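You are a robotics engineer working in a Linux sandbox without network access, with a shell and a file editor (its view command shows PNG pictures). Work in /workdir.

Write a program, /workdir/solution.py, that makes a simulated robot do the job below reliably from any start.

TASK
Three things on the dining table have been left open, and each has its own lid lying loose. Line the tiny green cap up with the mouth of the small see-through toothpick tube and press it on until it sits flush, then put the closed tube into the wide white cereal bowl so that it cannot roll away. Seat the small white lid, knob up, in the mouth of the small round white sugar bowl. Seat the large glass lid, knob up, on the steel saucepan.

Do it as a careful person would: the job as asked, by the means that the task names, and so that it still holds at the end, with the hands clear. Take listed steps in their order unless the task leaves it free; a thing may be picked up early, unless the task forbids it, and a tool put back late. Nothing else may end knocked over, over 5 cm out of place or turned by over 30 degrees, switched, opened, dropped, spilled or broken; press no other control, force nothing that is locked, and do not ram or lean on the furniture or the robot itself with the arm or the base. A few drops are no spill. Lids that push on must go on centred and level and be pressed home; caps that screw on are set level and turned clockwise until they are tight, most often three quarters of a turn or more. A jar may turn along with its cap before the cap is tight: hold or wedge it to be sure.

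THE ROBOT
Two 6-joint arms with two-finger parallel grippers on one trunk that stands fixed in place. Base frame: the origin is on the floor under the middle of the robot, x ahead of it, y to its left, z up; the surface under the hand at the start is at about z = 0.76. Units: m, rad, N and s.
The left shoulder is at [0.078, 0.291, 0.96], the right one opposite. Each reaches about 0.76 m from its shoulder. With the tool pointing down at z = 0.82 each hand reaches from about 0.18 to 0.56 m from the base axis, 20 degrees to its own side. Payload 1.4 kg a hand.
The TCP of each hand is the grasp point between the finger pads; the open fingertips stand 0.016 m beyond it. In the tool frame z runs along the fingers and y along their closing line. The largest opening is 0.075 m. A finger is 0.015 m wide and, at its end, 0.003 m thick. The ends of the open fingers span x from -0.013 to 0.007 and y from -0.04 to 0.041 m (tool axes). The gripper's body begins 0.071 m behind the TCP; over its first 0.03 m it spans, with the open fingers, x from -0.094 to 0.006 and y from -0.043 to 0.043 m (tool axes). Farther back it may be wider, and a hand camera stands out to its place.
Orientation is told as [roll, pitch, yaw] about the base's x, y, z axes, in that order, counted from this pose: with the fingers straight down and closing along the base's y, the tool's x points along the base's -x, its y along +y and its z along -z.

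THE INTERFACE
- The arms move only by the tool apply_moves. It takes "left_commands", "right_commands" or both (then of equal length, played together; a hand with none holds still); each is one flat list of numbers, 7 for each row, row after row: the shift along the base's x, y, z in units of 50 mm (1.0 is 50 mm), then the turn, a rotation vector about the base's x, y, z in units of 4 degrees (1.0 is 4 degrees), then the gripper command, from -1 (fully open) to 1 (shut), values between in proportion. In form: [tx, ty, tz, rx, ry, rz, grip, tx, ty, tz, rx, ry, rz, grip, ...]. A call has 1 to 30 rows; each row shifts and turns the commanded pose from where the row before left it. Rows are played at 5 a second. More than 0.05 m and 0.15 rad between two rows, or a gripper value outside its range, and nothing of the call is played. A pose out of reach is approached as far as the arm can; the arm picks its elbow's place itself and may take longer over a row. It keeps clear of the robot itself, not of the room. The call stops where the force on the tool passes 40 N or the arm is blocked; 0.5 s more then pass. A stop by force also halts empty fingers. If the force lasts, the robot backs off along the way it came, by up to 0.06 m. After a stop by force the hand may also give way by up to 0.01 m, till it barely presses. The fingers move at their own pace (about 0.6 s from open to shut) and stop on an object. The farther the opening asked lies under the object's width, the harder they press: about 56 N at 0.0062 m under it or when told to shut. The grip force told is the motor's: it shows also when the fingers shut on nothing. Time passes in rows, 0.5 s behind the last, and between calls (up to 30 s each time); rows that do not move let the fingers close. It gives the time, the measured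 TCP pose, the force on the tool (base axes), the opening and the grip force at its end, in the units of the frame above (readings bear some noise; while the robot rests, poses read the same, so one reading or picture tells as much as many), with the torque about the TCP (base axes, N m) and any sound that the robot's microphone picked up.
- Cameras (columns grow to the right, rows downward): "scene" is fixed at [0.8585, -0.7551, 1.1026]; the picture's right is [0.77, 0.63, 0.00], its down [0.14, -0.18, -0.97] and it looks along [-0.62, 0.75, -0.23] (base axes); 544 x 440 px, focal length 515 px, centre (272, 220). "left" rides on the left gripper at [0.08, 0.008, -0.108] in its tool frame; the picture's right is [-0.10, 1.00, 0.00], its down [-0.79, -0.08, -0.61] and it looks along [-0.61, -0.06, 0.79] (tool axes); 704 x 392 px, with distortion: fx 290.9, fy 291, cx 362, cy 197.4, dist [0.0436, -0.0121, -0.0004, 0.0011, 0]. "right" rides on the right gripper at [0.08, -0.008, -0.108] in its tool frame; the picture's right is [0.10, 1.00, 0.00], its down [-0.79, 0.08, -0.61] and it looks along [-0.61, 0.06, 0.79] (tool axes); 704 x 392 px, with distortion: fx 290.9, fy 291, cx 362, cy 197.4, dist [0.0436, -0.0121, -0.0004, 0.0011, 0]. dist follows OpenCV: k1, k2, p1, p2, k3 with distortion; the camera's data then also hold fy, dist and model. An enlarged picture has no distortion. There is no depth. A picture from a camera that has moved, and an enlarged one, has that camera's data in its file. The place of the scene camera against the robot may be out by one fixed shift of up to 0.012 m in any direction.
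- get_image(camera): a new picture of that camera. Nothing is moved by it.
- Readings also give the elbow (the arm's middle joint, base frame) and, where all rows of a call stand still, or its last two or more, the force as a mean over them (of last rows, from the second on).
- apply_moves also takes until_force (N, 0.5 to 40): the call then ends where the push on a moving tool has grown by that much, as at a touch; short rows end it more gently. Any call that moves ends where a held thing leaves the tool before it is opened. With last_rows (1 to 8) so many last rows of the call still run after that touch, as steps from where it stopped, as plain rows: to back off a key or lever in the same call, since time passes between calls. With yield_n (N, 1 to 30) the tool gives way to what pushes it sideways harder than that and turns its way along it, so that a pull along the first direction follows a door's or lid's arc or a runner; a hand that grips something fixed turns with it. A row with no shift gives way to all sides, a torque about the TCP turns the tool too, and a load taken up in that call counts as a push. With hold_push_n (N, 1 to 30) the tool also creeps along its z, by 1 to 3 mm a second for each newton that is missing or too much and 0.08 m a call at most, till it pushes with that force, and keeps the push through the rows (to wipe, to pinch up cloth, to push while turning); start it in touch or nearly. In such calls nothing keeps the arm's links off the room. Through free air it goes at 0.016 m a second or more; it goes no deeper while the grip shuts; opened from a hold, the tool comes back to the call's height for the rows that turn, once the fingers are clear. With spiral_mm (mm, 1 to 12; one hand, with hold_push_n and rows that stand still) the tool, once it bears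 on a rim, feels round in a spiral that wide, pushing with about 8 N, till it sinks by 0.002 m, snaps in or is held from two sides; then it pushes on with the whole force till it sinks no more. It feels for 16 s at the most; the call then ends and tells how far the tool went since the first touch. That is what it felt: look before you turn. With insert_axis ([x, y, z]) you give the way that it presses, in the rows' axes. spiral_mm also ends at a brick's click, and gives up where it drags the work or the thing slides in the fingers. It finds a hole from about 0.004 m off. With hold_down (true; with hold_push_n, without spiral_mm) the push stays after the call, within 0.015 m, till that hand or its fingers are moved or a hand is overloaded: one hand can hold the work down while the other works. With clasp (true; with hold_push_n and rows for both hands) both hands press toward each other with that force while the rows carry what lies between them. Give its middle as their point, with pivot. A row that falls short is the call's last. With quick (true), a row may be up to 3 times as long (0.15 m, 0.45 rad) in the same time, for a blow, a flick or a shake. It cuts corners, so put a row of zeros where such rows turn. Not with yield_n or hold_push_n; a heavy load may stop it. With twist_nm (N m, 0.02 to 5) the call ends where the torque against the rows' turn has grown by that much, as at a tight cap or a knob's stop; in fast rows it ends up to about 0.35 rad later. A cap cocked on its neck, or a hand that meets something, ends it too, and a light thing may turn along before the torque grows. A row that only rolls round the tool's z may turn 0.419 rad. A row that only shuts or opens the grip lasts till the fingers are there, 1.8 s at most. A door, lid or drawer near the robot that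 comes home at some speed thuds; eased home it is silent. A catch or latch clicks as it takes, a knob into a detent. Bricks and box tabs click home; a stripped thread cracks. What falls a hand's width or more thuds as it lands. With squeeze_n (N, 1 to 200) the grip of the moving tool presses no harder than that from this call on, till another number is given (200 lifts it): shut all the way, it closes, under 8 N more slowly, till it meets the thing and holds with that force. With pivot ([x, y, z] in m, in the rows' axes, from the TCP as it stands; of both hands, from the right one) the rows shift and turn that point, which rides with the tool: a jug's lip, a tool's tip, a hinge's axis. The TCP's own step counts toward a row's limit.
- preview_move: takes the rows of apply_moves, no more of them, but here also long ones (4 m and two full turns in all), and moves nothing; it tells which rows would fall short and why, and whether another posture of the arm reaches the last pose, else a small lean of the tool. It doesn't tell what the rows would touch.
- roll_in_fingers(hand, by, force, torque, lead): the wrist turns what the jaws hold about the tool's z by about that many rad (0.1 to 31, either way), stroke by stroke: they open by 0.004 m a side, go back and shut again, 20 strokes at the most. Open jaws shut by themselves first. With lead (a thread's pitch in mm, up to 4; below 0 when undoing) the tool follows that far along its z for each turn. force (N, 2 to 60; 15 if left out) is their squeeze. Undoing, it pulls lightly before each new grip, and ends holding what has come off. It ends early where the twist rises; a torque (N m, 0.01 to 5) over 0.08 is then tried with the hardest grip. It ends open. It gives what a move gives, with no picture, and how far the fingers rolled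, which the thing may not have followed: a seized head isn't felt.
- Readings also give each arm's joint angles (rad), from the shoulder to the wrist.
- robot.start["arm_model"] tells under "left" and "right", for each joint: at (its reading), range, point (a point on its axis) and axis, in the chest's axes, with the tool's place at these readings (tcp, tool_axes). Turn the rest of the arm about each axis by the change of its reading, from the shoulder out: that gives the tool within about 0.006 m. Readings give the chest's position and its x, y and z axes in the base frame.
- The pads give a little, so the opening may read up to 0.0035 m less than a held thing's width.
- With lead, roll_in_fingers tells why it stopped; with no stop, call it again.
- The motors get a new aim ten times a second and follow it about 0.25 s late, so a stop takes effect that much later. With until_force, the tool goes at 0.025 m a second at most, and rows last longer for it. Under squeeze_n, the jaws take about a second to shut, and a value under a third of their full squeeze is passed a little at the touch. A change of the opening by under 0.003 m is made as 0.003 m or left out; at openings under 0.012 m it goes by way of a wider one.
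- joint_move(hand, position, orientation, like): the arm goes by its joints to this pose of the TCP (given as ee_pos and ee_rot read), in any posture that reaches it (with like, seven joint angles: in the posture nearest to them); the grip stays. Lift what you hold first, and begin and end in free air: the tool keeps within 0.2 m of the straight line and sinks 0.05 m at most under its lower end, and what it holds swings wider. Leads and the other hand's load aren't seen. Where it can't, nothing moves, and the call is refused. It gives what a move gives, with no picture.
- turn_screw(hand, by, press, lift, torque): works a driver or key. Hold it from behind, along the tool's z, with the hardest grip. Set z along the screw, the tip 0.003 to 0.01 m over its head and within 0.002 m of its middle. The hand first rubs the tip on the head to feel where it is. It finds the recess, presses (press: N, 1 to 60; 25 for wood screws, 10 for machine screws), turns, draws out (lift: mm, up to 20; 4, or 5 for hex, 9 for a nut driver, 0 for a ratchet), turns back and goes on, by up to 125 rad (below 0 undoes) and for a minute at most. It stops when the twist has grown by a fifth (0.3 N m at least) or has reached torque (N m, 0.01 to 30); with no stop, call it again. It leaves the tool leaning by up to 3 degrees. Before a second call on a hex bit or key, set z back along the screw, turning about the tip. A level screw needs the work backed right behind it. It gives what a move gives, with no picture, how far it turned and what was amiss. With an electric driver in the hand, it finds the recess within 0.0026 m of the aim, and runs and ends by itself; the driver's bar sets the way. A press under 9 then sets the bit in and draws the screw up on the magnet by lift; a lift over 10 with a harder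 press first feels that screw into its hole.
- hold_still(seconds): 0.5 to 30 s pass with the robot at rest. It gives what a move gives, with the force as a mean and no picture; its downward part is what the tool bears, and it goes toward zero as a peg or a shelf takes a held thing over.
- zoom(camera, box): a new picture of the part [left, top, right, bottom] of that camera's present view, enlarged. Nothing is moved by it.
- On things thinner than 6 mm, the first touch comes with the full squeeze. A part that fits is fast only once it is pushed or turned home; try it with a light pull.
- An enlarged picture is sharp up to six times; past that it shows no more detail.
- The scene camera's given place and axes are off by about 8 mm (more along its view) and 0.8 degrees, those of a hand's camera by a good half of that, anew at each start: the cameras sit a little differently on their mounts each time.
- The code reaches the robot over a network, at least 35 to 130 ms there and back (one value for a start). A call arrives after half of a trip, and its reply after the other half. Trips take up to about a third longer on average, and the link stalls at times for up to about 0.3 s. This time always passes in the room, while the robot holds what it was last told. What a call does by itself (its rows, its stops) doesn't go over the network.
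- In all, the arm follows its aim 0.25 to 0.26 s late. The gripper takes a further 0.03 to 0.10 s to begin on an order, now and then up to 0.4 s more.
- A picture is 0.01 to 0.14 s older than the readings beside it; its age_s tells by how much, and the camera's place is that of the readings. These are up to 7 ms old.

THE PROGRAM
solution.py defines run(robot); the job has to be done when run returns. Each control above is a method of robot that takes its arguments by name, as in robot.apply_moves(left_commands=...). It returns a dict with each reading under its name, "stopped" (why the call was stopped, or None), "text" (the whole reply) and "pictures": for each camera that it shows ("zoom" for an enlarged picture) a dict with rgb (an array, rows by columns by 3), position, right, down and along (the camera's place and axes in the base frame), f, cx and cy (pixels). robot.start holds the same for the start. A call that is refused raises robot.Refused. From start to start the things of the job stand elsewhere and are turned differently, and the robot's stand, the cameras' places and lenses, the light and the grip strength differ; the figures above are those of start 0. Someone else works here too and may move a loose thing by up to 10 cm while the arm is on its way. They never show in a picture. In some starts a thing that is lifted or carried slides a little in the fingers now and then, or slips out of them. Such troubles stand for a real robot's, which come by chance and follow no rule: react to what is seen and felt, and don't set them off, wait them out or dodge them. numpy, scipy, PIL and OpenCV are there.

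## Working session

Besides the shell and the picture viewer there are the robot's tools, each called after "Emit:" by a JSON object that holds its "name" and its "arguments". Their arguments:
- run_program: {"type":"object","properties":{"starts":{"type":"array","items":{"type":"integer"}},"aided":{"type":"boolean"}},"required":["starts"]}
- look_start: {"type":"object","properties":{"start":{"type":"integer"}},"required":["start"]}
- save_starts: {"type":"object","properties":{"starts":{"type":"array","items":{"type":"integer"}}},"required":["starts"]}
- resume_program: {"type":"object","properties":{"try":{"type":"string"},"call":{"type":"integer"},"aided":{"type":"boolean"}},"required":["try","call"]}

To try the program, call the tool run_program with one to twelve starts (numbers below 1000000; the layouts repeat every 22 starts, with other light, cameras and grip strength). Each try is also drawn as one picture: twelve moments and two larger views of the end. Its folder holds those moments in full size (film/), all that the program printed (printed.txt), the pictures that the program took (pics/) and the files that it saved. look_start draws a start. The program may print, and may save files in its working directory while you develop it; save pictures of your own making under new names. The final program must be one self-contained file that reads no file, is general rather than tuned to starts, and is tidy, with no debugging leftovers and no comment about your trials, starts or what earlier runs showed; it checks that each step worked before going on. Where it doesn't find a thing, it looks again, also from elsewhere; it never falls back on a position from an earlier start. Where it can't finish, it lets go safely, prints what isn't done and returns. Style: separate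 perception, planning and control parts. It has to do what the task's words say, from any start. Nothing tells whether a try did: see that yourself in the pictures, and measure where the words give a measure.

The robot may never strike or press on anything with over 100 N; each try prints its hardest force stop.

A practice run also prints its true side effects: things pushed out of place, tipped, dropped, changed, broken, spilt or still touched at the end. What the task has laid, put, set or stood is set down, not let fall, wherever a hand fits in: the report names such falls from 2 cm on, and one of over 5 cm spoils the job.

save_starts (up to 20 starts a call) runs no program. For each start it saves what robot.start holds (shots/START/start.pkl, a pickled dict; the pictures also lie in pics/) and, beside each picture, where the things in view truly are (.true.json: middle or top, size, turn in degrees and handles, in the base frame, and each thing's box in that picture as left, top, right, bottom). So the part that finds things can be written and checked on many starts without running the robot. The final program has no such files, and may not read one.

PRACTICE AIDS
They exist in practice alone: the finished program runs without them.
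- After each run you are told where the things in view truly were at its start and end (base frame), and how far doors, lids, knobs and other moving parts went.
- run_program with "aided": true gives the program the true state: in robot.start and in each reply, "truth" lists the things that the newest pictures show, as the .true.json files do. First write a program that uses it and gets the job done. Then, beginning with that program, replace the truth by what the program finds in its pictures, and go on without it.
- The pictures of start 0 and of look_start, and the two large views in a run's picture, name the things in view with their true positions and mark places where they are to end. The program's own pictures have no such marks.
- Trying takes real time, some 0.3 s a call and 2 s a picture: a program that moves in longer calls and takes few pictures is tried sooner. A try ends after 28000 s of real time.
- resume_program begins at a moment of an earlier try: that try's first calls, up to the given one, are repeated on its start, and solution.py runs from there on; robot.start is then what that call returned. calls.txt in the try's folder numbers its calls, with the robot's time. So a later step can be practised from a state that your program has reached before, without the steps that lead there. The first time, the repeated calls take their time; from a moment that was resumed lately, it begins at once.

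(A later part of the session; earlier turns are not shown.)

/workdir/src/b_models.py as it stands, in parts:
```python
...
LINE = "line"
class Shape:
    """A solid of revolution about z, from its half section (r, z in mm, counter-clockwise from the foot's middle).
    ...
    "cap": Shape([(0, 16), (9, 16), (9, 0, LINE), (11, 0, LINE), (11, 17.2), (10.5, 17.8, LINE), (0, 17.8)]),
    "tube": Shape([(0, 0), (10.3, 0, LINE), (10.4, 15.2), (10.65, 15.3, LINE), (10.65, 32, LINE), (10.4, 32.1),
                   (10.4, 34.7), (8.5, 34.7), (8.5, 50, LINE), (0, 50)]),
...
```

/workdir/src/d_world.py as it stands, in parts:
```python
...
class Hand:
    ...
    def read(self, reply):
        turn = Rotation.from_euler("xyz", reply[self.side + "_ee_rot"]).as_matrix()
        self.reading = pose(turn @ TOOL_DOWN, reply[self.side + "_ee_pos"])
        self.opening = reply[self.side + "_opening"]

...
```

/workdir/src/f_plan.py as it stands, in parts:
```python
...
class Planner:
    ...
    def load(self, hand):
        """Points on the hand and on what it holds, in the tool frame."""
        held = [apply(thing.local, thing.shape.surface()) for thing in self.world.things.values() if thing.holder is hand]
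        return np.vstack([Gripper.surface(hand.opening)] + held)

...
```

View /workdir/runs/007_start17/film.png

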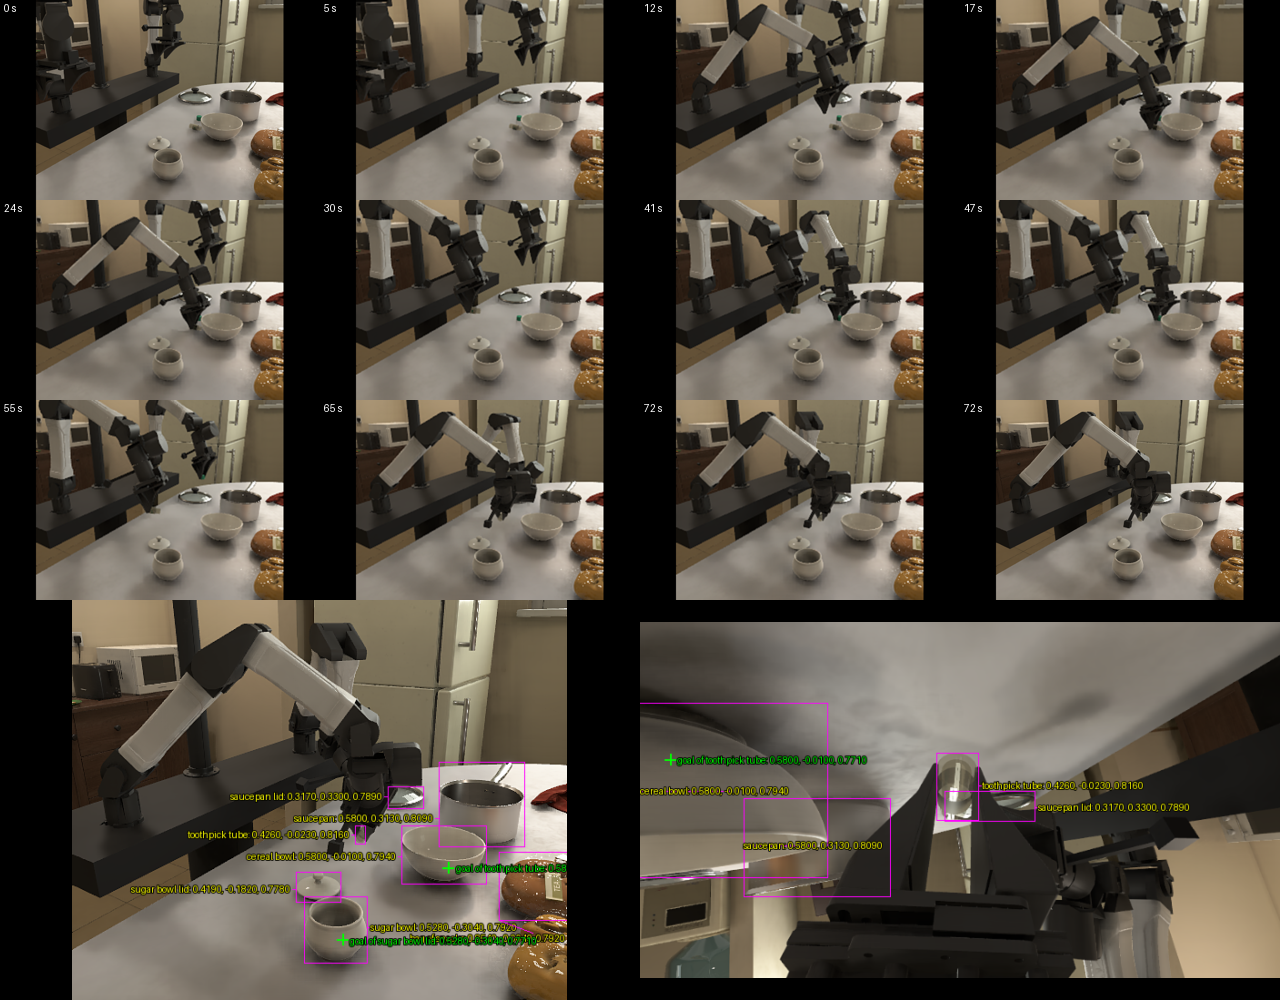

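```bash
cd /workdir; cat runs/007_start17/log.txt | cut -c1-230; ls runs/007_start17 runs/007_start17/film; cat exp/e3.py | tail -40
```

```text
[  0   0.0] #0 track l cereal bowl OK f291 q[0.82 0.29 0.2 ] c0.86 innov [ 13.8 -14.4   6. ] 2.6 at [ 0.5804 -0.0102  0.7941] ax [ 0. -0.  1.] err [ 0.4 -0.2  0.1] 0.2s
[  0   0.0] #1 track l sugar lid OK f291 q[0.8 0.8] c1.00 innov [-1.   0.8  1.8] 0.2 at [ 0.4191 -0.1823  0.778 ] ax [ 0. -0.  1.] err [ 0.1 -0.3  0. ] 0.1s
[  0   0.0] #2 track l sugar bowl OK f291 q[0.73] c1.00 innov [ 0.5 -1.1 -1.7] 0.1 at [ 0.5274 -0.3036  0.7925] ax [0. 0. 1.] err [-0.6  0.4  0.5] 0.1s
[  0   0.0] #3 track l glass lid OK f291 q[0.48 0.46] c0.93 innov [ 0.3  0.8 -0.3] 0.0 at [0.3172 0.33   0.7891] ax [-0.  0.  1.] err [ 0.2 -0.   0.1] 0.2s
[  0   0.0] #4 track l saucepan OK f291 q[0.57] c0.44 innov [-0.7  2.2  1. ] 0.0 at [0.5816 0.2295 0.8052] ax [0. 0. 1.] err [ 1.6 -0.5 -3.8] 0.1s
[  0   0.0] #5 track l cap OK f291 q[0.88] c1.00 innov [1.  1.6 1.9] 0.1 at [0.4516 0.0907 0.7689] ax [-0.  0.  1.] err [ 1.6  0.7 -0.1] 0.1s
[  0   0.0] #6 track r cereal bowl OK f291 q[0.8 0.8 0.8] c0.82 innov [-18.4   6.3  12.9] 0.8 at [ 0.5796 -0.0099  0.7941] ax [ 0. -0.  1.] err [-0.4  0.1  0.1] 0.2s
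[  0   0.0] #7 track r sugar lid OK f291 q[0.82] c1.00 innov [1.4 1.8 2.9] 0.3 at [ 0.4195 -0.182   0.7781] ax [0. 0. 1.] err [ 0.5 -0.   0.1] 0.1s
[  0   0.0] #8 track r sugar bowl OK f291 q[0.65] c0.44 innov [-1.3  0.4 -3.2] 0.3 at [ 0.5277 -0.3038  0.7925] ax [0. 0. 1.] err [-0.3  0.2  0.5] 0.1s
[  0   0.0] #9 track r glass lid MISS f291 q[] c0.00  0.0s
[  0   0.0] #10 track r saucepan OK f291 q[0.74] c0.40 innov [ 1.1  0.1 -2. ] 0.2 at [0.5814 0.2298 0.8052] ax [0. 0. 1.] err [ 1.4 -0.2 -3.8] 0.1s
[  0   0.0] #11 track r cap OK f291 q[0.85] c1.00 innov [-0.6 -2.2  0.5] 0.3 at [0.4506 0.0904 0.7689] ax [-0.  0.  1.] err [ 0.6  0.4 -0.1] 0.1s
[  1   5.1]     apply_moves ['l15 F[3.94, -0.53, 1.87] o0.0749 g0.1']   
[  2   5.1] #12 track l cereal bowl OK f291 q[0.85 0.85] c0.67 innov [-0.8 -0.7  0.3] 0.1 at [ 0.58   -0.0104  0.794 ] ax [ 0. -0.  1.] err [ 0.  -0.4  0. ] 0.1s
[  2   5.1] #13 track l sugar lid OK f291 q[0.69] c1.00 innov [-2.1  1.9  1.2] 0.4 at [ 0.4194 -0.1822  0.7782] ax [ 0. -0.  1.] err [ 0.4 -0.2  0.2] 0.1s
[  2   5.1] #14 track l sugar bowl OK f291 q[0.72] c1.00 innov [ 0.2 -0.6  0.2] 0.1 at [ 0.5276 -0.3039  0.7924] ax [0. 0. 1.] err [-0.4  0.1  0.4] 0.1s
[  2   5.1] #15 track l glass lid MISS f291 q[] c0.00  0.1s
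[  2   5.1] #16 track l saucepan OK f291 q[0.64] c0.93 innov [-1.6  1.3 -0.2] 0.2 at [0.5832 0.2296 0.8054] ax [0. 0. 1.] err [ 3.2 -0.4 -3.6] 0.1s
[  2   5.1] #17 track l cap OK f291 q[0.87] c1.00 innov [-0.3  0.2  0.5] 0.0 at [0.4508 0.0901 0.769 ] ax [-0.  0.  1.] err [ 0.8  0.1 -0. ] 0.1s
[  3  11.6]     apply_moves ['r26 F[0.05, -0.13, 2.29] o0.0749 g0.1']   
[  4  11.6] #18 track r cereal bowl OK f291 q[0.8 0.8] c0.81 innov [ 3.7  0.7 -2.3] 0.6 at [ 0.58   -0.0102  0.7937] ax [-0. -0.  1.] err [-0.  -0.2 -0.3] 0.2s
[  4  11.6] #19 track r sugar lid OK f291 q[0.94 0.67] c0.24 innov [ 2.2 -1.8  3.4] 0.4 at [ 0.4191 -0.1814  0.7781] ax [ 0. -0.  1.] err [0.1 0.6 0.1] 0.1s
[  4  11.6] #20 track r sugar bowl MISS f291 q[0.87] c0.19  0.1s
[  4  11.6] #21 track r glass lid MISS f291 q[] c0.00  0.1s
[  4  11.6] #22 track r saucepan OK f291 q[0.66] c0.51 innov [ 0.5  0.3 -0.9] 0.1 at [0.5833 0.2296 0.8055] ax [0. 0. 1.] err [ 3.3 -0.4 -3.5] 0.1s
[  4  11.6] #23 track r cap OK f291 q[0.91] c1.00 innov [-1.5 -1.3 -0.3] 0.5 at [0.4508 0.0898 0.7687] ax [-0.  0.  1.] err [ 0.8 -0.2 -0.3] 0.1s
[  5  11.6] #24 track r tube OK f1236 q[0.68 0.67] c1.00 innov [-0.2  0.4 -0.1] 0.3 at [ 0.4754 -0.0011  0.7706] ax [ 1.    0.01 -0.  ] err [ 0.4 -0.1  0.6] 0.3s
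[  6  14.0]     apply_moves ['r4 F[0.23, 0.93, 2.05] o0.0399 g0.0']   
[  7  14.0] #25 track r tube OK f1166 q[0.67 0.67] c1.00 innov [ 0.1  0.1 -0.3] 0.1 at [ 0.4753 -0.0011  0.7706] ax [ 1.    0.01 -0.  ] err [ 0.3 -0.1  0.6] 0.3s
[  8  15.8]     apply_moves ['r4 F[-5.07, -3.88, 1.07] o0.0399 g0.1']   
[  9  15.8] #26 track r tube OK f1149 q[0.71 0.71] c1.00 innov [ 0.1  0.1 -0.2] 0.1 at [ 0.4753 -0.0012  0.7706] ax [ 1.    0.01 -0.  ] err [ 0.3 -0.2  0.6] 0.3s
[  9  15.8] settle [ 5.8  1.  -9.1] [0.3 0.3 0.1]
[ 10  17.2]     apply_moves ['r2 F[-2.9, -1.1, 1.0] o0.0399 g0.0']   
[ 10  17.2] settle [ 0.  -1.  -1.8] [-0.2  0.1 -0.1]
[ 11  18.2]     apply_moves ['r2 F[-2.3, -1.3, 1.2] o0.0399 g0.0']   
[ 11  18.2] settle [-0.8 -1.8 -1. ] [-0.3  0.2 -0.1]
[ 12  19.2]     apply_moves ['r2 F[-5.3, -4.1, 0.4] o0.0399 g0.1']   
[ 12  19.2] settle [-0.4  0.5  0.9] [ 0.  -0.1  0. ]
[ 13  20.2]     apply_moves ['r2 F[-4.7, -3.2, 0.8] o0.0399 g0.1']   
[ 13  20.2] settle [-0.5  0.4  0.8] [ 0.  -0.1 -0. ]
[ 14  21.1]     apply_moves ['r2 F[-2.9, -2.6, 1.4] o0.0399 g0.1']   
[ 14  21.1] settle [-0.4 -0.4  0.4] [-0.1 -0.1 -0. ]
[ 15  21.1] #27 track r tube OK f1095 q[0.72 0.72] c1.00 innov [ 0.5 -0.3 -0.5] 0.1 at [ 0.4752 -0.0012  0.7707] ax [ 1.    0.01 -0.  ] err [ 0.2 -0.2  0.7] 0.3s
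[ 15  21.1] settle [-0.9  0.3  0.1] [ 0.   0.  -0.1]
[ 15  21.1] local before [ 0.8  0.3 -0.5]
[ 16  24.1]     apply_moves ['r3 F[-2.27, -2.11, 0.99] o0.0201 g17.8'] {'squeeze_n': 20}  
[ 17  25.7]     apply_moves ['r5 F[0.42, -0.54, -2.41] o0.0201 g17.6']   
[ 18  25.7] #28 track r tube OK f1095 q[0.7 0.7] c0.63 innov [ 0.2 -0.4 -0.8] 0.6 at [ 0.4615 -0.0022  0.8084] ax [ 1.    0.01 -0.02] err [-0.5  0.8  1.4] 0.3s
[ 18  25.7] local after [ 0.6  0.3 -0.4] [0.2 0.4 0.4]
[ 19  30.0]     apply_moves ['r16 F[4.18, 1.56, 0.9] o0.0201 g17.4']   
[ 20  34.0]     apply_moves ['l17 F[0.17, 0.63, 1.91] o0.0749 g0.0']   
[ 21  34.0] #29 track l cereal bowl OK f291 q[0.66] c0.76 innov [-0.4  6.2 -1.4] 0.5 at [ 0.5799 -0.0106  0.7938] ax [ 0. -0.  1.] err [-0.1 -0.6 -0.2] 0.1s
[ 21  34.0] #30 track l sugar lid OK f291 q[0.75] c1.00 innov [-0.2  1.3  0.3] 0.2 at [ 0.4193 -0.1816  0.7781] ax [ 0. -0.  1.] err [0.3 0.4 0.1] 0.1s
[ 21  34.0] #31 track l sugar bowl OK f291 q[0.55] c0.80 innov [ 0.1 -0.3 -0. ] 0.1 at [ 0.5272 -0.3043  0.7925] ax [0. 0. 1.] err [-0.8 -0.3  0.5] 0.1s
[ 21  34.0] #32 track l glass lid MISS f291 q[] c0.00  0.0s
[ 21  34.0] #33 track l saucepan OK f291 q[0.68] c0.27 innov [0.3 0.9 0.8] 0.1 at [0.5836 0.2294 0.8057] ax [0. 0. 1.] err [ 3.6 -0.6 -3.3] 0.1s
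[ 21  34.0] #34 track l cap OK f291 q[0.82] c1.00 innov [1.7 0.6 1.3] 0.1 at [0.4515 0.0897 0.7685] ax [-0. -0.  1.] err [ 1.5 -0.3 -0.5] 0.1s
[ 22  34.0] #35 track l cap OK f1714 q[0.87 0.54] c1.00 innov [ 0.2  0.9 -0.8] 0.2 at [0.4517 0.0895 0.7687] ax [-0.  0.  1.] err [ 1.7 -0.5 -0.3] 0.2s
[ 23  36.2]     apply_moves ['l4 F[-1.48, 0.67, 1.5] o0.0419 g0.0']   
[ 24  36.2] #36 track l cap OK f1484 q[0.85 0.33] c1.00 innov [1.2 1.5 0.1] 0.1 at [0.4518 0.0895 0.7687] ax [-0.  0.  1.] err [ 1.8 -0.5 -0.3] 0.2s
[ 25  38.0]     apply_moves ['l4 F[-3.67, 1.57, 1.53] o0.0419 g0.0']   
[ 26  38.0] #37 track l cap OK f1334 q[0.82 0.79] c1.00 innov [0.3 0.9 0.4] 0.0 at [0.4518 0.0894 0.7687] ax [-0.  0.  1.] err [ 1.8 -0.6 -0.3] 0.2s
[ 26  38.0] settle [  1.5   1.  -11.9] [-0.1  0.1 -0.3]
[ 27  39.3]     apply_moves ['l2 F[-1.0, -0.8, 2.0] o0.0419 g0.0']   
[ 27  39.3] settle [-1.9  1.  -2.2] [0.3 0.3 0.2]
[ 28  40.3]     apply_moves ['l2 F[-3.6, 1.7, 1.4] o0.0419 g0.0']   
[ 28  40.3] settle [ 0.7 -1.8  2.2] [-0.   0.1  0.2]
[ 29  41.3]     apply_moves ['l2 F[-3.9, 2.0, 1.2] o0.0419 g0.1']   
[ 29  41.3] settle [ 1.5 -0.8  0.4] [-0.1 -0.3 -0. ]
[ 30  42.2]     apply_moves ['l2 F[-3.6, 2.3, 0.1] o0.0419 g0.1']   
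[ 30  42.2] settle [ 0.8  0.2 -0.2] [-0.  -0.2  0. ]
[ 31  42.2] #38 track l cap OK f1265 q[0.8  0.38] c1.00 innov [-1.3  0.9  0.8] 0.0 at [0.4519 0.0894 0.7687] ax [-0.  0.  1.] err [ 1.9 -0.6 -0.3] 0.3s
[ 31  42.2] settle [ 0.6 -1.6  0.1] [ 0.1 -0.2 -0. ]
[ 32  43.6]     apply_moves ['l2 F[-4.2, 2.1, 1.1] o0.0419 g0.0']   
[ 32  43.6] settle [-1.5  0.2 -1.6] [0.2 0.1 0.2]
[ 33  44.6]     apply_moves ['l2 F[-0.7, 0.5, 1.5] o0.0419 g0.1']   
[ 33  44.6] settle [-1.7  0.3 -0.9] [0.1 0.1 0.1]
[ 34  45.6]     apply_moves ['l2 F[0.4, -0.1, 1.0] o0.0419 g0.1']   
[ 34  45.6] settle [-1.6  0.7 -0.2] [ 0.2  0.2 -0.3]
[ 35  46.6]     apply_moves ['l2 F[-1.5, 1.4, 0.7] o0.0419 g0.0']   
[ 35  46.6] settle [ 0.2 -0.   0.4] [-0.1 -0.1 -0.3]
[ 35  46.6] local before [-0.3  0.  -0.3]
[ 36  49.1]     apply_moves ['l3 F[-2.02, 1.41, 0.92] o0.0218 g16.5'] {'squeeze_n': 20}  
[ 37  50.7]     apply_moves ['l5 F[0.67, -0.12, -2.81] o0.0218 g16.3']   
[ 38  50.7] #39 track l cap OK f1211 q[0.81 0.14] c0.48 innov [-0.   2.   0.4] 0.3 at [0.4434 0.0948 0.8099] ax [ 0.01 -0.01  1.  ] err [ 3.4 -1.2 -0.1] 0.3s
[ 38  50.7] local after [-1.8 -0.2 -0.9] [ 0.1 -0.3 -0. ]
[ 39  55.0]     apply_moves ['l16 F[5.21, -1.4, 1.1] o0.0218 g16.5']   
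[ 40  59.7]     apply_moves ['r17 F[-0.14, -0.41, 1.67] o0.0198 g17.0']   
[ 41  64.5]     apply_moves ['l21 F[-0.03, 0.51, 2.29] o0.0218 g17.1']   
[ 41  64.5] STATE met at call 41
[ 41  64.5] 0 0.4547282548697394 0.021779846400022507 33.5
[ 42  65.9]     apply_moves ['l4 F[-2.6, 1.4, 3.15] o0.0218 g16.9']   
[ 43  65.9] #40 track l tube MISS f1190 q[0.39 0.29] c0.83  0.3s
[ 44  65.9] #41 track r cap OK f1727 q[0.88 0.13] c0.44 innov [6.1 3.6 3. ] 0.6 at [0.4199 0.0522 0.8424] ax [0.02 0.97 0.25] err [ 0.9 -3.8  1.4] 0.4s
[ 44  65.9] 20 0.3258301926454575 0.039500001817941666 52.3
[ 45  69.0]     apply_moves ['l8 F[1.81, 0.07, -2.62] o0.0218 g16.6']   
[ 46  69.0] #42 track l tube MISS f987 q[0.33 0.32] c0.76  0.3s
[ 47  69.0] #43 track r cap OK f1750 q[0.88 0.88] c0.34 innov [ 0.3  0.5 -0. ] 0.3 at [0.4068 0.0457 0.8339] ax [-0.32  0.89  0.33] err [ 0.8 -3.3  0.9] 0.3s
[ 47  69.0] 38 0.11466682734776319 0.039500001817941666 69.6
[ 48  71.9]     apply_moves ['l7 F[1.84, -0.26, -3.19] o0.0218 g16.5']   
[ 49  71.9] #44 track l tube MISS f917 q[0.35 0.35] c0.79  0.3s
[ 50  71.9] #45 track r cap MISS f1750 q[0.25] c0.21  0.2s
runs/007_start17:
calls.txt
film
film.png
log.txt
pics
printed.txt
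rec.pkl
solution.py
state_met.pkl

runs/007_start17/film:
00_0s.png
01_5s.png
02_12s.png
03_17s.png
04_24s.png
05_30s.png
06_41s.png
07_47s.png
08_55s.png
09_65s.png
10_72s.png
11_72s.png
        s.wide(h); s.close_look(h,th); G=grasp(G)
        s.arms.grips[h]=1-2*opening/0.075
        s.arms.follow({h:[backed(G,0.03)]},0.6); s.close_look(h,th); G=grasp(G)
        s.arms.follow({h:[backed(G,0.008)]},0.4); s.close_look(h,th); G=grasp(G)
        s.settle(h,G); s.close_look(h,th); G=grasp(G); s.settle(h,G)
        log('local before',mm((inverse(h.pose)@th.pose)[:3,3]-local[:3,3]))
        s.arms.set_opening(h,0,squeeze_n=squeeze)
        s.world.place(th,h.pose@local,[1.5*MM,0.4*MM,1.5*MM],[1*DEG,2*DEG,1*DEG],h)
        s.arms.follow({h:[raised(backed(h.pose,0.03),0.02)]},0.5)
        s.close_look(h,th); log('local after',mm(th.local[:3,3]-local[:3,3]),deg(rotvec(turn_onto(local[:3,2],th.local[:3,2]))))
    def misfit(s):
        rel=inverse(s.t['tube'].pose)@s.t['cap'].pose
        log('cap in tube frame',mm(rel[:3,3]),deg(rel[:2,2])); return rel
def run(robot):
    x=X(robot); L,R,t=x.L,x.R,x.t; tube,cap=t['tube'],t['cap']
    for n,tr in _ST['truth'].items():
        if n: x.world.rest(t[n],true_pose(n,tr),0.002)
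    for h in (L,R): x.wide(h,x.eyes.wide[h])
    spot=(tube.middle+cap.middle)/2
    x.arms.follow({L:x.plan.route(L,pose(tool_axes(-20*DEG,25*DEG),[0.40,0.28,0.98]))}); x.wide(L)
    x.pick(R,tube,hold(115*DEG,0.011,0.0095),0.04,20)
    x.arms.follow({R:x.plan.route(R,pose(tool_axes(20*DEG,25*DEG),[0.40,-0.22,0.92]))})
    x.pick(L,cap,hold(15*DEG,0.0115,0.008),0.042,20)
    x.arms.follow({L:x.plan.route(L,pose(tool_axes(-20*DEG,25*DEG),[0.40,0.22,0.92]))})
    T,turn=x.plan.meeting(tube,cap,spot)
    x.arms.follow({R:x.plan.route(R,T@inverse(tube.local))})
    def capgoal(z): return tube.pose@turn@pose(np.eye(3),UP*z)@inverse(cap.local)
    x.arms.follow({L:x.plan.route(L,capgoal(0.11))})
    for z in (0.08,0.062,0.056,0.054):
        x.arms.follow({L:[capgoal(z)]},0.4)
        for h in (R,L): x.close_look(h,*((tube,cap) if h is R else (cap,tube))); x.misfit()
    robot.get_image(camera='scene')
    for k in range(6):
        x.settle(L,capgoal(0.053),0.0005,3)
        for h in (R,L): x.close_look(h,*((tube,cap) if h is R else (cap,tube))); rel=x.misfit()
        if np.linalg.norm(rel[:2,3])<0.0008: break
    for k in range(2):
        x.arms.play({L:[np.zeros(6)]},rest=10,hold_push_n=(8,25)[k],insert_axis=[float(a) for a in -tube.axis])
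        for th in (tube,cap): x.world.loosen(th,1*MM,1*DEG)
        for h in (R,L): x.close_look(h,*((tube,cap) if h is R else (cap,tube))); rel=x.misfit()
```

```bash
cd /workdir; python3 -c "
import json,glob
for n in (0,17):
  f=glob.glob(f'shots/{n}/pics/*scene.true.json')[0]
  for t in json.load(open(f))['things']: print({k:v for k,v in t.items() if k!='box'})
"; cat ba.py t13.py; cat runs/007_start17/printed.txt | tail -30
```

```text
{'name': 'sugar bowl lid', 'centre': [0.385, -0.093, 0.778], 'size': [0.078, 0.078, 0.036], 'yaw': 175.0, 'tilt': 0, 'foot_top_z': [0.76, 0.796], 'handles': [[0.385, -0.093, 0.792]]}
{'name': 'sugar bowl', 'centre': [0.589, -0.281, 0.792], 'size': [0.089, 0.089, 0.065], 'yaw': 4.0, 'tilt': 0, 'foot_top_z': [0.76, 0.825]}
{'name': 'toothpick tube', 'centre': [0.425, -0.001, 0.77], 'size': [0.021, 0.021, 0.05], 'yaw': 90.0, 'tilt': 90, 'foot_top_z': [0.755, 0.785]}
{'name': 'cereal bowl', 'centre': [0.53, -0.01, 0.794], 'size': [0.15, 0.148, 0.068], 'yaw': 90.0, 'tilt': 0, 'foot_top_z': [0.76, 0.828]}
{'name': 'saucepan lid', 'centre': [0.327, 0.269, 0.789], 'size': [0.18, 0.18, 0.058], 'yaw': 7.0, 'tilt': 0, 'foot_top_z': [0.76, 0.818], 'handles': [[0.327, 0.269, 0.812]]}
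{'name': 'saucepan', 'centre': [0.53, 0.313, 0.809], 'size': [0.344, 0.178, 0.097], 'yaw': 90.0, 'tilt': 0, 'foot_top_z': [0.76, 0.857], 'handles': [[0.53, 0.423, 0.845]]}
{'name': 'lid', 'centre': [0.4, 0.09, 0.769], 'size': [0.022, 0.022, 0.018], 'yaw': 90.0, 'tilt': 0, 'foot_top_z': [0.76, 0.778]}
{'name': 'lid', 'centre': [0.5, -0.755, 0.997], 'size': [0.054, 0.054, 0.028], 'yaw': 90.0, 'tilt': 0, 'foot_top_z': [0.983, 1.011]}
{'name': 'orange flask', 'centre': [0.5, -0.755, 0.884], 'size': [0.07, 0.07, 0.248], 'yaw': 90.0, 'tilt': 0, 'foot_top_z': [0.76, 1.008]}
{'name': 'sugar bowl lid', 'centre': [0.419, -0.182, 0.778], 'size': [0.078, 0.078, 0.036], 'yaw': -77.0, 'tilt': 0, 'foot_top_z': [0.76, 0.796], 'handles': [[0.419, -0.182, 0.792]]}
{'name': 'sugar bowl', 'centre': [0.528, -0.304, 0.792], 'size': [0.089, 0.089, 0.065], 'yaw': 19.0, 'tilt': 0, 'foot_top_z': [0.76, 0.825]}
{'name': 'toothpick tube', 'centre': [0.475, -0.001, 0.77], 'size': [0.021, 0.021, 0.05], 'yaw': 90.0, 'tilt': 90, 'foot_top_z': [0.755, 0.785]}
{'name': 'cereal bowl', 'centre': [0.58, -0.01, 0.794], 'size': [0.15, 0.148, 0.068], 'yaw': 90.0, 'tilt': 0, 'foot_top_z': [0.76, 0.828]}
{'name': 'saucepan lid', 'centre': [0.317, 0.33, 0.789], 'size': [0.18, 0.18, 0.058], 'yaw': 124.0, 'tilt': 0, 'foot_top_z': [0.76, 0.818], 'handles': [[0.317, 0.33, 0.812]]}
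{'name': 'saucepan', 'centre': [0.58, 0.313, 0.809], 'size': [0.344, 0.178, 0.097], 'yaw': 90.0, 'tilt': 0, 'foot_top_z': [0.76, 0.857], 'handles': [[0.58, 0.423, 0.845]]}
{'name': 'lid', 'centre': [0.45, 0.09, 0.769], 'size': [0.022, 0.022, 0.018], 'yaw': 90.0, 'tilt': 0, 'foot_top_z': [0.76, 0.778]}
{'name': 'lid', 'centre': [0.55, -0.755, 0.997], 'size': [0.054, 0.054, 0.028], 'yaw': 90.0, 'tilt': 0, 'foot_top_z': [0.983, 1.011]}
{'name': 'orange flask', 'centre': [0.55, -0.755, 0.884], 'size': [0.07, 0.07, 0.248], 'yaw': 90.0, 'tilt': 0, 'foot_top_z': [0.76, 1.008]}
# profile refinement over recorded views
exec(open('/workdir/replay.py').read().split("if sys.argv[0]")[0])
def place_of(sh,P):
    rz=np.c_[np.hypot(P[:,0],P[:,1]),P[:,2]]
    t=np.clip(((rz[:,None]-sh.rz[:-1])*sh.step).sum(2)/((sh.step**2).sum(1)+1e-15),0,1)
    d=np.linalg.norm(sh.rz[:-1]+t[...,None]*sh.step-rz[:,None],axis=2); i=d.argmin(1); return i,t[np.arange(len(P)),i]
def bundle(make,th0,sig,views,spreads=(4,3,2.5,2,1.5,1.5,1.3,1.3)):
    """views: list of [view,T,prior,cov]"""
    th=np.array(th0,float); n=len(th)
    for sp in spreads:
        sh=Shape(make(th)); D=np.stack([(np.array([c[:2] for c in make(th+e*1e-3)],float)*MM-sh.rz)/1e-3 for e in np.eye(n)],-1)
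        H=np.diag(1/np.array(sig,float)**2); g=H@(np.array(th0)-th); back=[]; qs=[]
        for it in views:
            v,T,prior,cov=it
            P,t=v.contour(sh,T); k=~v.hidden(P); P,t=P[k],t[k]; nr=v.normals(P,t); px=v.project(P); off,cl=v.edge_offsets(px,nr,sp)
            gain=np.stack([((v.project(P+1e-5*e)-px)*nr).sum(1) for e in T[:3,:3].T],1)/1e-5; Q=apply(inverse(T),P)
            J=np.hstack([gain,np.cross(Q,gain)]); i,f=place_of(sh,Q); d=D[i]*(1-f)[:,None,None]+D[i+1]*f[:,None,None]
            B=(gain[:,:2]*unit(Q[:,:2])).sum(1)[:,None]*d[:,0]+gain[:,2:]*d[:,1]
            w=cl/(1+(off/(0.8*sp))**2)**2*min(1,40/len(P))/(0.5*sp)**2; S=np.linalg.inv(cov)
            A=np.linalg.inv((J.T*w)@J+S); C=(J.T*w)@B; b=(J.T*w)@off+S@pose_twist(inverse(T)@prior)
            H+=(B.T*w)@B-C.T@A@C; g+=(B.T*w)@off-C.T@A@b; back.append((A,b,C)); qs.append(np.mean(cl*np.exp(-0.5*(off/1.4)**2)))
        dt=np.linalg.solve(H,g); th+=dt
        for it,(A,b,C) in zip(views,back): it[1]=it[1]@twist_pose(A@(b-C@dt))
    print(np.round(th,2),'+-',np.round(np.sqrt(np.diag(np.linalg.inv(H))),2)); print(np.round(qs,2))
    return th,Shape(make(th))
def gather(name,runs,minf=500,loose=4,cond=None):
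    out=[]
    for d in runs:
        d=rundir(d); rec,W,E=loadrun(d)
        for i,r in enumerate(rec):
            if r['thing']!=name or not r['fit'] or not r['ok']: continue
            p=loadpic(d,r['pic'],r['side'])
            if p['f']<minf or (cond and not cond(d,i,r)): continue
            v=View(p); h=W.hands[r['side']]; th=W.things[name]; restore(W,E,r,'after'); E._aim(h,v,th)
            T=v.pose@r['fit'][0]; out.append([v,T,T,W.uncertainty(h,th)*loose**2]); v.tag=f'{os.path.basename(d)}#{i}'
    return out
def sheet(views,sh,cols=4,size=340,out='/workdir/v/a.png',count=70):
    ims=[]
    for v,T,_,_ in views:
        P,_=v.contour(sh,T,count); P=P[~v.hidden(P)]; px=v.project(P); lo,hi=px.min(0),px.max(0); r=max(hi-lo)/2+12; c=(lo+hi)/2; sc=size/(2*r)
        im=cv2.warpAffine(bgr(v),np.array([[sc,0,-(c[0]-r)*sc],[0,sc,-(c[1]-r)*sc]]),(size,size),flags=cv2.INTER_CUBIC).astype(float)
        a,b=np.percentile(im,[1,98]); im=((im-a)/(b-a)*255).clip(0,255).astype(np.uint8)
        dots(im,(px-(c-r))*sc,1,(0,0,255)); cv2.putText(im,v.tag,(3,14),0,0.45,(0,255,255),1); ims.append(im)
    mont(ims,cols,out)
exec(open('/workdir/ba.py').read())
def make(t):
    R,Rl,z0,z1,zs,Rn,H=t
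    return [(0,0),(R,0,LINE),(R,z0-.05),(Rl,z0,LINE),(Rl,z1,LINE),(R,z1+.05),(R,zs),(Rn,zs,LINE),(Rn,H,LINE),(0,H)]
t0=[10.25,10.4,16,35,36,8.7,50]
V=gather('tube',['007_start17','007_start2']); sh=Shape(make(t0))
for it in V:
    v,T,_,cov=it; fs=[_fc(v,sh,T@twist_pose([0,0,dz,0,0,0]),T,cov,4) for dz in (-0.004,-0.002,0,0.002)]
    it[1]=it[2]=max(fs,key=lambda f:f.quality).pose
th,sh=bundle(make,t0,[1,1,2,2,2,1,0.01],V); sheet(V,sh)
state met 41
```

```bash
cd /workdir; cat runs/006_start17/log.txt | cut -c1-260 | tail -75; cat runs/006_start17/printed.txt | tail
```

```text
[ 41  52.3]     apply_moves ['l2 F[3.7, -2.0, -1.1] o0.0419 g0.1']   ["left joints allow a turn about the tool's z of: [2.269, -1.92]"]
[ 41  52.3] local before [-1.5 -0.4 -0.1]
[ 42  54.9]     apply_moves ['l3 F[2.38, -1.38, -0.81] o0.0218 g17.8'] {'squeeze_n': 20}  ["left joints allow a turn about the tool's z of: [2.269, -1.92]"]
[ 43  56.5]     apply_moves ['l5 F[1.41, -0.2, -2.19] o0.0218 g17.8']   ["left joints allow a turn about the tool's z of: [2.269, -1.92]"]
[ 44  56.5] #39 track l cap OK f1211 q[0.79 0.07] c0.49 innov [0.1 2.1 2.2] 0.7 at [0.4429 0.0948 0.8097] ax [ 0.01 -0.    1.  ] err [ 2.9 -1.2  0.7] 0.2s
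[ 44  56.5] local after [-3.  -0.2  0.3] [ 0.  -0.7 -0. ]
[ 45  60.7]     apply_moves ['l16 F[4.38, -1.37, 0.63] o0.0218 g17.8']   ["left joints allow a turn about the tool's z of: [1.92, -2.269]"]
[ 46  65.5]     apply_moves ['r17 F[-1.02, -0.63, 1.23] o0.0201 g17.2']   ["right joints allow a turn about the tool's z of: [3.142, -0.873]"]
[ 47  70.3]     apply_moves ['l21 F[-0.12, -0.4, 1.56] o0.0218 g17.7']   ["left joints allow a turn about the tool's z of: [3.316, -0.873]"]
[ 48  71.7]     apply_moves ['l4 F[-2.68, 1.57, 2.99] o0.0218 g17.4']   ["left joints allow a turn about the tool's z of: [3.316, -0.873]"]
[ 49  71.7] #40 track r tube OK f850 q[0.45] c0.61 innov [ 0.  -0.2  0.2] 0.1 at [ 0.426  -0.0174  0.8191] ax [0.   0.97 0.25] err [-2.   2.6  2.1] 0.1s
[ 49  71.7] #41 track r cap OK f850 q[0.84 0.11] c0.51 innov [ 6.8  1.2 -0.3] 0.5 at [0.4219 0.0458 0.8404] ax [0.01 0.97 0.25] err [ 0.9 -5.2  1.4] 0.2s
[ 49  71.7] cap in tube frame [-3.6  8.3 82.6] [ 0.1 -0.8]
[ 50  71.7] #42 track l cap OK f707 q[0.83] c0.48 innov [0.  0.1 0.3] 0.5 at [0.4221 0.0449 0.8399] ax [0.02 0.97 0.25] err [ 1.1 -6.1  0.9] 0.1s
[ 50  71.7] #43 track l tube MISS f707 q[0.35 0.32] c0.72  0.2s
[ 50  71.7] cap in tube frame [-3.5  8.2 81.7] [ 0.3 -1. ]
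[ 51  73.9]     apply_moves ['l4 F[-1.67, 1.36, 2.29] o0.0218 g17.7']   ["left joints allow a turn about the tool's z of: [3.316, -0.698]"]
[ 52  73.9] #44 track r tube OK f889 q[0.43] c0.61 innov [ 0.  -0.1  0.2] 0.1 at [ 0.4287 -0.0171  0.8179] ax [0.   0.97 0.26] err [0.7 2.9 0.9] 0.1s
[ 52  73.9] #45 track r cap OK f889 q[0.81 0.8 ] c0.74 innov [-0.2  0.4  2.9] 0.0 at [0.4294 0.0311 0.8335] ax [0.01 0.97 0.25] err [ 1.4 -3.9  0.5] 0.1s
[ 52  73.9] cap in tube frame [-2.3  0.3 67.9] [ 0.1 -0.2]
[ 53  73.9] #46 track l cap OK f694 q[0.86] c0.48 innov [0.  0.  0.1] 0.3 at [0.4297 0.0303 0.833 ] ax [0.01 0.97 0.25] err [ 1.7 -4.7 -0. ] 0.1s
[ 53  73.9] #47 track l tube MISS f694 q[0.33 0.3 ] c0.76  0.2s
[ 53  73.9] cap in tube frame [-2.1  0.1 67.1] [ 0.2 -0.3]
[ 54  75.8]     apply_moves ['l3 F[-3.03, 1.95, 3.28] o0.0218 g18.3']   ["left joints allow a turn about the tool's z of: [3.316, -0.698]"]
[ 55  75.8] #48 track r tube OK f910 q[0.44] c0.61 innov [-0.  -0.   0.1] 0.1 at [ 0.4286 -0.0183  0.8178] ax [0.01 0.97 0.26] err [0.6 1.7 0.8] 0.1s
[ 55  75.8] #49 track r cap OK f910 q[0.77 0.77] c0.75 innov [ 0.3 -0.1  0.9] 0.0 at [0.4288 0.0227 0.8321] ax [0.01 0.97 0.25] err [ 1.8 -3.3  1.1] 0.1s
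[ 55  75.8] cap in tube frame [-2.9  1.2 59.8] [ 0.2 -0.2]
[ 56  75.8] #50 track l cap OK f728 q[0.85] c0.49 innov [0.  0.  0.1] 0.1 at [0.4289 0.0219 0.8319] ax [0.01 0.97 0.25] err [ 1.9 -4.1  0.9] 0.1s
[ 56  75.8] #51 track l tube MISS f728 q[0.36 0.3 ] c0.69  0.2s
[ 56  75.8] cap in tube frame [-3.   1.1 59. ] [ 0.3 -0.3]
[ 57  77.8]     apply_moves ['l3 F[-3.19, 1.59, 1.39] o0.0218 g17.7']   ["left joints allow a turn about the tool's z of: [3.316, -0.698]"]
[ 58  77.8] #52 track r tube OK f904 q[0.43] c0.61 innov [-0.  -0.   0.1] 0.1 at [ 0.4286 -0.0185  0.8178] ax [0.01 0.97 0.26] err [0.6 1.5 0.8] 0.1s
[ 58  77.8] #53 track r cap OK f904 q[0.74 0.74] c0.84 innov [0.2 0.  0.6] 0.1 at [0.4296 0.0196 0.8318] ax [0.01 0.97 0.25] err [ 1.6 -3.4  0.8] 0.2s
[ 58  77.8] cap in tube frame [-3.8  0.5 56.8] [ 0.2 -0.3]
[ 59  77.8] #54 track l cap OK f733 q[0.86] c0.47 innov [0. 0. 0.] 0.1 at [0.4297 0.0189 0.8316] ax [0.01 0.97 0.25] err [ 1.7 -4.1  0.6] 0.1s
[ 59  77.8] #55 track l tube MISS f733 q[0.37 0.36] c0.67  0.2s
[ 59  77.8] cap in tube frame [-3.7  0.4 56.1] [ 0.2 -0.3]
[ 60  77.8] settle [-0.6 -2.1 -4.3] [0.3 0.4 0.4]
[ 61  79.7]     apply_moves ['l2 F[0.5, 0.4, 0.8] o0.0218 g17.2']   ["left joints allow a turn about the tool's z of: [3.316, -0.698]"]
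[ 61  79.7] settle [-1.2 -1.1  0.5] [ 0.   0.  -0.3]
[ 62  80.7]     apply_moves ['l2 F[0.1, 1.2, 1.6] o0.0218 g17.7']   ["left joints allow a turn about the tool's z of: [3.316, -0.698]"]
[ 62  80.7] settle [-0.3  0.8  1.1] [-0.   0.1 -0.1]
[ 63  81.7]     apply_moves ['l2 F[0.9, 0.4, -0.7] o0.0218 g18.4']   ["left joints allow a turn about the tool's z of: [3.316, -0.698]"]
[ 64  81.7] #56 track r tube OK f990 q[0.47] c0.61 innov [ 0. -0.  0.] 0.1 at [ 0.4285 -0.0187  0.8176] ax [0.01 0.97 0.26] err [1.5 1.3 0.6] 0.1s
[ 64  81.7] #57 track r cap OK f990 q[0.67 0.67] c0.73 innov [ 0.4 -0.3  0.7] 0.1 at [0.4275 0.017  0.8248] ax [0.01 0.97 0.26] err [ 1.5 -3.   0.8] 0.1s
[ 64  81.7] cap in tube frame [ 2.7  0.9 52.6] [-0.1  0.2]
[ 65  81.7] #58 track l cap OK f757 q[0.84] c0.47 innov [0. 0. 0.] 0.1 at [0.4275 0.0163 0.8242] ax [0.01 0.97 0.26] err [ 1.5 -3.7  0.2] 0.1s
[ 65  81.7] #59 track l tube MISS f757 q[0.35 0.35] c0.59  0.2s
[ 65  81.7] cap in tube frame [ 3.   0.9 51.8] [-0.2  0.1]
[ 65  81.7] settle [1.6 0.5 2.8] [-0.2 -0.3 -0.2]
[ 66  83.4]     apply_moves ['l2 F[-0.6, -0.8, -1.3] o0.0218 g17.7']   ["left joints allow a turn about the tool's z of: [3.316, -0.698]"]
[ 66  83.4] settle [ 3.  -1.6  4.7] [-0.5 -1.   0.1]
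[ 67  84.4]     apply_moves ['l2 F[-0.5, -0.1, -2.0] o0.0218 g17.9']   ["left joints allow a turn about the tool's z of: [3.316, -0.698]"]
[ 67  84.4] settle [ 1.  -0.2  1.8] [-0.2 -0.5  0. ]
[ 68  85.4]     apply_moves ['l2 F[-0.5, -0.7, -1.6] o0.0218 g18.0']   ["left joints allow a turn about the tool's z of: [3.316, -0.698]"]
[ 69  85.4] #60 track r tube OK f957 q[0.43] c0.61 innov [-0. -0.  0.] 0.0 at [ 0.4284 -0.0188  0.8173] ax [0.01 0.97 0.26] err [1.4 1.2 0.3] 0.1s
[ 69  85.4] #61 track r cap OK f957 q[0.73 0.72] c0.84 innov [ 0.6 -0.3  0.6] 0.0 at [0.4291 0.0161 0.8268] ax [0.01 0.97 0.26] err [ 2.1 -2.9  0.8] 0.1s
[ 69  85.4] cap in tube frame [-0.2  0.1 52.4] [ 0.1 -0. ]
[ 70  85.4] #62 track l cap OK f752 q[0.85] c0.49 innov [-0.  0.  0.] 0.1 at [0.4295 0.0156 0.8264] ax [0.01 0.97 0.25] err [ 2.5 -3.4  0.4] 0.1s
[ 70  85.4] #63 track l tube MISS f752 q[0.35 0.35] c0.58  0.2s
[ 70  85.4] cap in tube frame [ 0.  -0.4 51.8] [ 0.1 -0. ]
[ 71  88.9]     apply_moves ['l11 F[-3.62, 4.45, 3.27] o0.0218 g17.6'] {'hold_push_n': 8, 'insert_axis': [-0.011259110073301498, -0.9665908920043179, -0.2560767071302156]}  ["left joints allow a turn about the tool's z of: [3.491, -0.698]"]
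[ 72  88.9] #64 track r tube OK f918 q[0.54 0.54] c0.46 innov [-0.1  0.   0.9] 0.7 at [ 0.4311 -0.0272  0.8138] ax [0.02 0.97 0.23] err [1.1 2.8 0.8] 0.3s
[ 72  88.9] #65 track r cap OK f918 q[0.72 0.71] c0.62 innov [0.5 0.1 1.3] 0.0 at [ 0.433  -0.0016  0.8267] ax [-0.    0.97  0.25] err [ 1.  -2.6  0.7] 0.1s
[ 72  88.9] cap in tube frame [-6.4  0.2 44.3] [-0.8  1.2]
[ 73  88.9] #66 track l cap OK f777 q[0.85 0.85] c0.49 innov [-0.1 -0.1  0.3] 0.2 at [ 0.433  -0.0025  0.8265] ax [0.   0.97 0.25] err [ 1.  -3.5  0.5] 0.2s
[ 73  88.9] #67 track l tube MISS f777 q[0.36 0.36] c0.46  0.2s
[ 73  88.9] cap in tube frame [-6.4  0.4 43.5] [-0.7  1. ]
[ 74  92.7]     apply_moves ['l11 F[-5.32, 11.84, 5.99] o0.0218 g17.7'] {'hold_push_n': 25, 'insert_axis': [-0.017053110091818084, -0.9719904477475256, -0.23440085521124457]}  ["left joints allow a turn about the tool's z of: [3.491, -0.524]"]
[ 75  92.7] #68 track r tube OK f911 q[0.52 0.52] c0.46 innov [0.  0.  0.7] 0.3 at [ 0.4372 -0.0666  0.7988] ax [0.06 0.99 0.09] err [-0.8  6.4 -0.2] 0.3s
[ 75  92.7] #69 track r cap OK f911 q[0.4  0.35] c0.60 innov [ 1.9  1.  -1. ] 1.3 at [ 0.4417 -0.0467  0.8104] ax [-0.    0.97  0.25] err [ 0.7 -5.7  2.4] 0.2s
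[ 75  92.7] cap in tube frame [-9.3 -1.  37.2] [-7.9  5.7]
[ 76  92.7] #70 track l cap OK f777 q[0.5 0.5] c0.48 innov [0.4 0.3 0.7] 0.6 at [ 0.4422 -0.0475  0.81  ] ax [0.01 0.97 0.24] err [ 1.2 -6.5  2. ] 0.2s
[ 76  92.7] #71 track l tube MISS f777 q[0.2  0.12] c0.35  0.2s
[ 76  92.7] cap in tube frame [-9.2 -1.2 36.6] [-7.7  5.2]
```

```bash
cd /workdir; python3 - <<'E'
import re
s=open('src/b_models.py').read()
a=s.index('    "tube": Shape('); b=s.index('}\n',a)
s=s[:a]+'''    "tube": Shape([(0, 0), (10.45, 0, LINE), (10.45, 15.05), (10.8, 15.1, LINE), (10.8, 34.3, LINE), (10.45, 34.35),
                   (10.45, 35.4), (9, 35.4, LINE), (9, 49.5, LINE), (0, 49.5)]),
'''+s[b:]
open('src/b_models.py','w').write(s)
E
cat replay.py; ls runs/007_start17/pics | tail -14; python3 show.py 007_start17 40n 41n 42n 43n
```

```text
# replay.py rundir [from to]: run the filter again over the recorded looks with the present code
exec(open('/workdir/show.py').read().split("if __name__")[0])
def mm(v): return np.round(np.asarray(v)*1000,1)
fits=[]; _fc=fit_contour
def fit_contour(*a,**k):
    r=_fc(*a,**k)
    if r: fits.append(r)
    return r
def replay(d,lo=0,hi=999,quiet=False,each=None):
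    rec,W,E=loadrun(d); restore(W,E,rec[lo]); last=None; prev=rec[lo]['before']
    for i,r in list(enumerate(rec))[lo:hi]:
        s=r['before']; h=W.hands[r['side']]; th=W.things[r['thing']]
        rp={}
        for k,x in s['hands'].items():
            rp[k+'_ee_rot']=Rotation.from_matrix(x['reading'][:3,:3]@TOOL_DOWN.T).as_euler('xyz'); rp[k+'_ee_pos']=x['reading'][:3,3]; rp[k+'_opening']=x['opening']
        W.note_readings(rp)
        for k,(hs,l) in s['things'].items():
            t=W.things[k]; p=prev['things'][k]
            if hs!=p[0] or (l is None)!=(p[1] is None) or (l is not None and not np.allclose(l,p[1])):
                t.holder=W.hands[hs] if hs else None; t.local=None if l is None else l.copy(); W._reset(t.index,s['P'][t.index,t.index])
            elif l is not None: W.P[t.index,t.index]+=(s['P']-prev['P'])[t.index,t.index]
        prev=r['after']
        if (r['pic'],r['side'])!=last:
            v=View(loadpic(d,r['pic'],r['side'])); last=(r['pic'],r['side'])
            if v.f[0]<300: E.calibrate(h,v)
        fits.clear(); a0=inverse(h.camera)@th.pose if th.known else None
        if r['kind']=='track' and not th.known: continue
        ok=getattr(E,r['kind'])(h,v,th,*r['args'][0],**r['args'][1])
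        fs=sorted(fits,key=lambda f:-f.quality); tr=r['truth'].get(th.name); t=''
        if ok and a0 is not None:
            a1=inverse(h.camera)@th.pose; t+=f" innov {mm(apply(a1,th.shape.middle)-apply(a0,th.shape.middle))}"
        if ok and tr: t+=f" err {mm(th.middle-np.array(tr['centre'])+([0,0.083,0] if th.name=='saucepan' else 0))}"
        tu,ca=W.things['tube'],W.things['cap']
        if tu.holder and ca.holder:
            rel=inverse(tu.pose)@ca.pose; t+=f" rel {mm(rel[:3,3])} {np.round(np.degrees(rel[:2,2]),1)}"
            if r['truth']: t+=' true %.0f'%(1000*(np.array(r['truth']['cap']['centre'])-r['truth']['tube']['centre'])@tu.axis+16)
        if not quiet: print(f"#{i} {h.side[0]} {th.name} {int(r['ok'])}>{int(ok)} f{v.f[0]:.0f} faint{v.faint:.1f} q{np.round([x.quality for x in fs[:3]],2)} c{fs[0].coverage if fs else 0:.2f}{t}")
        if each: each(i,r,W,E,h,v,th,ok,fs)
if sys.argv[0].endswith('replay.py'): replay(rundir(sys.argv[1]),*map(int,sys.argv[2:]))
046_zoom.json
046_zoom.png
053_zoom.json
053_zoom.png
054_zoom.json
054_zoom.png
056_zoom.json
056_zoom.png
057_zoom.json
057_zoom.png
060_zoom.json
060_zoom.png
061_zoom.json
061_zoom.png
```

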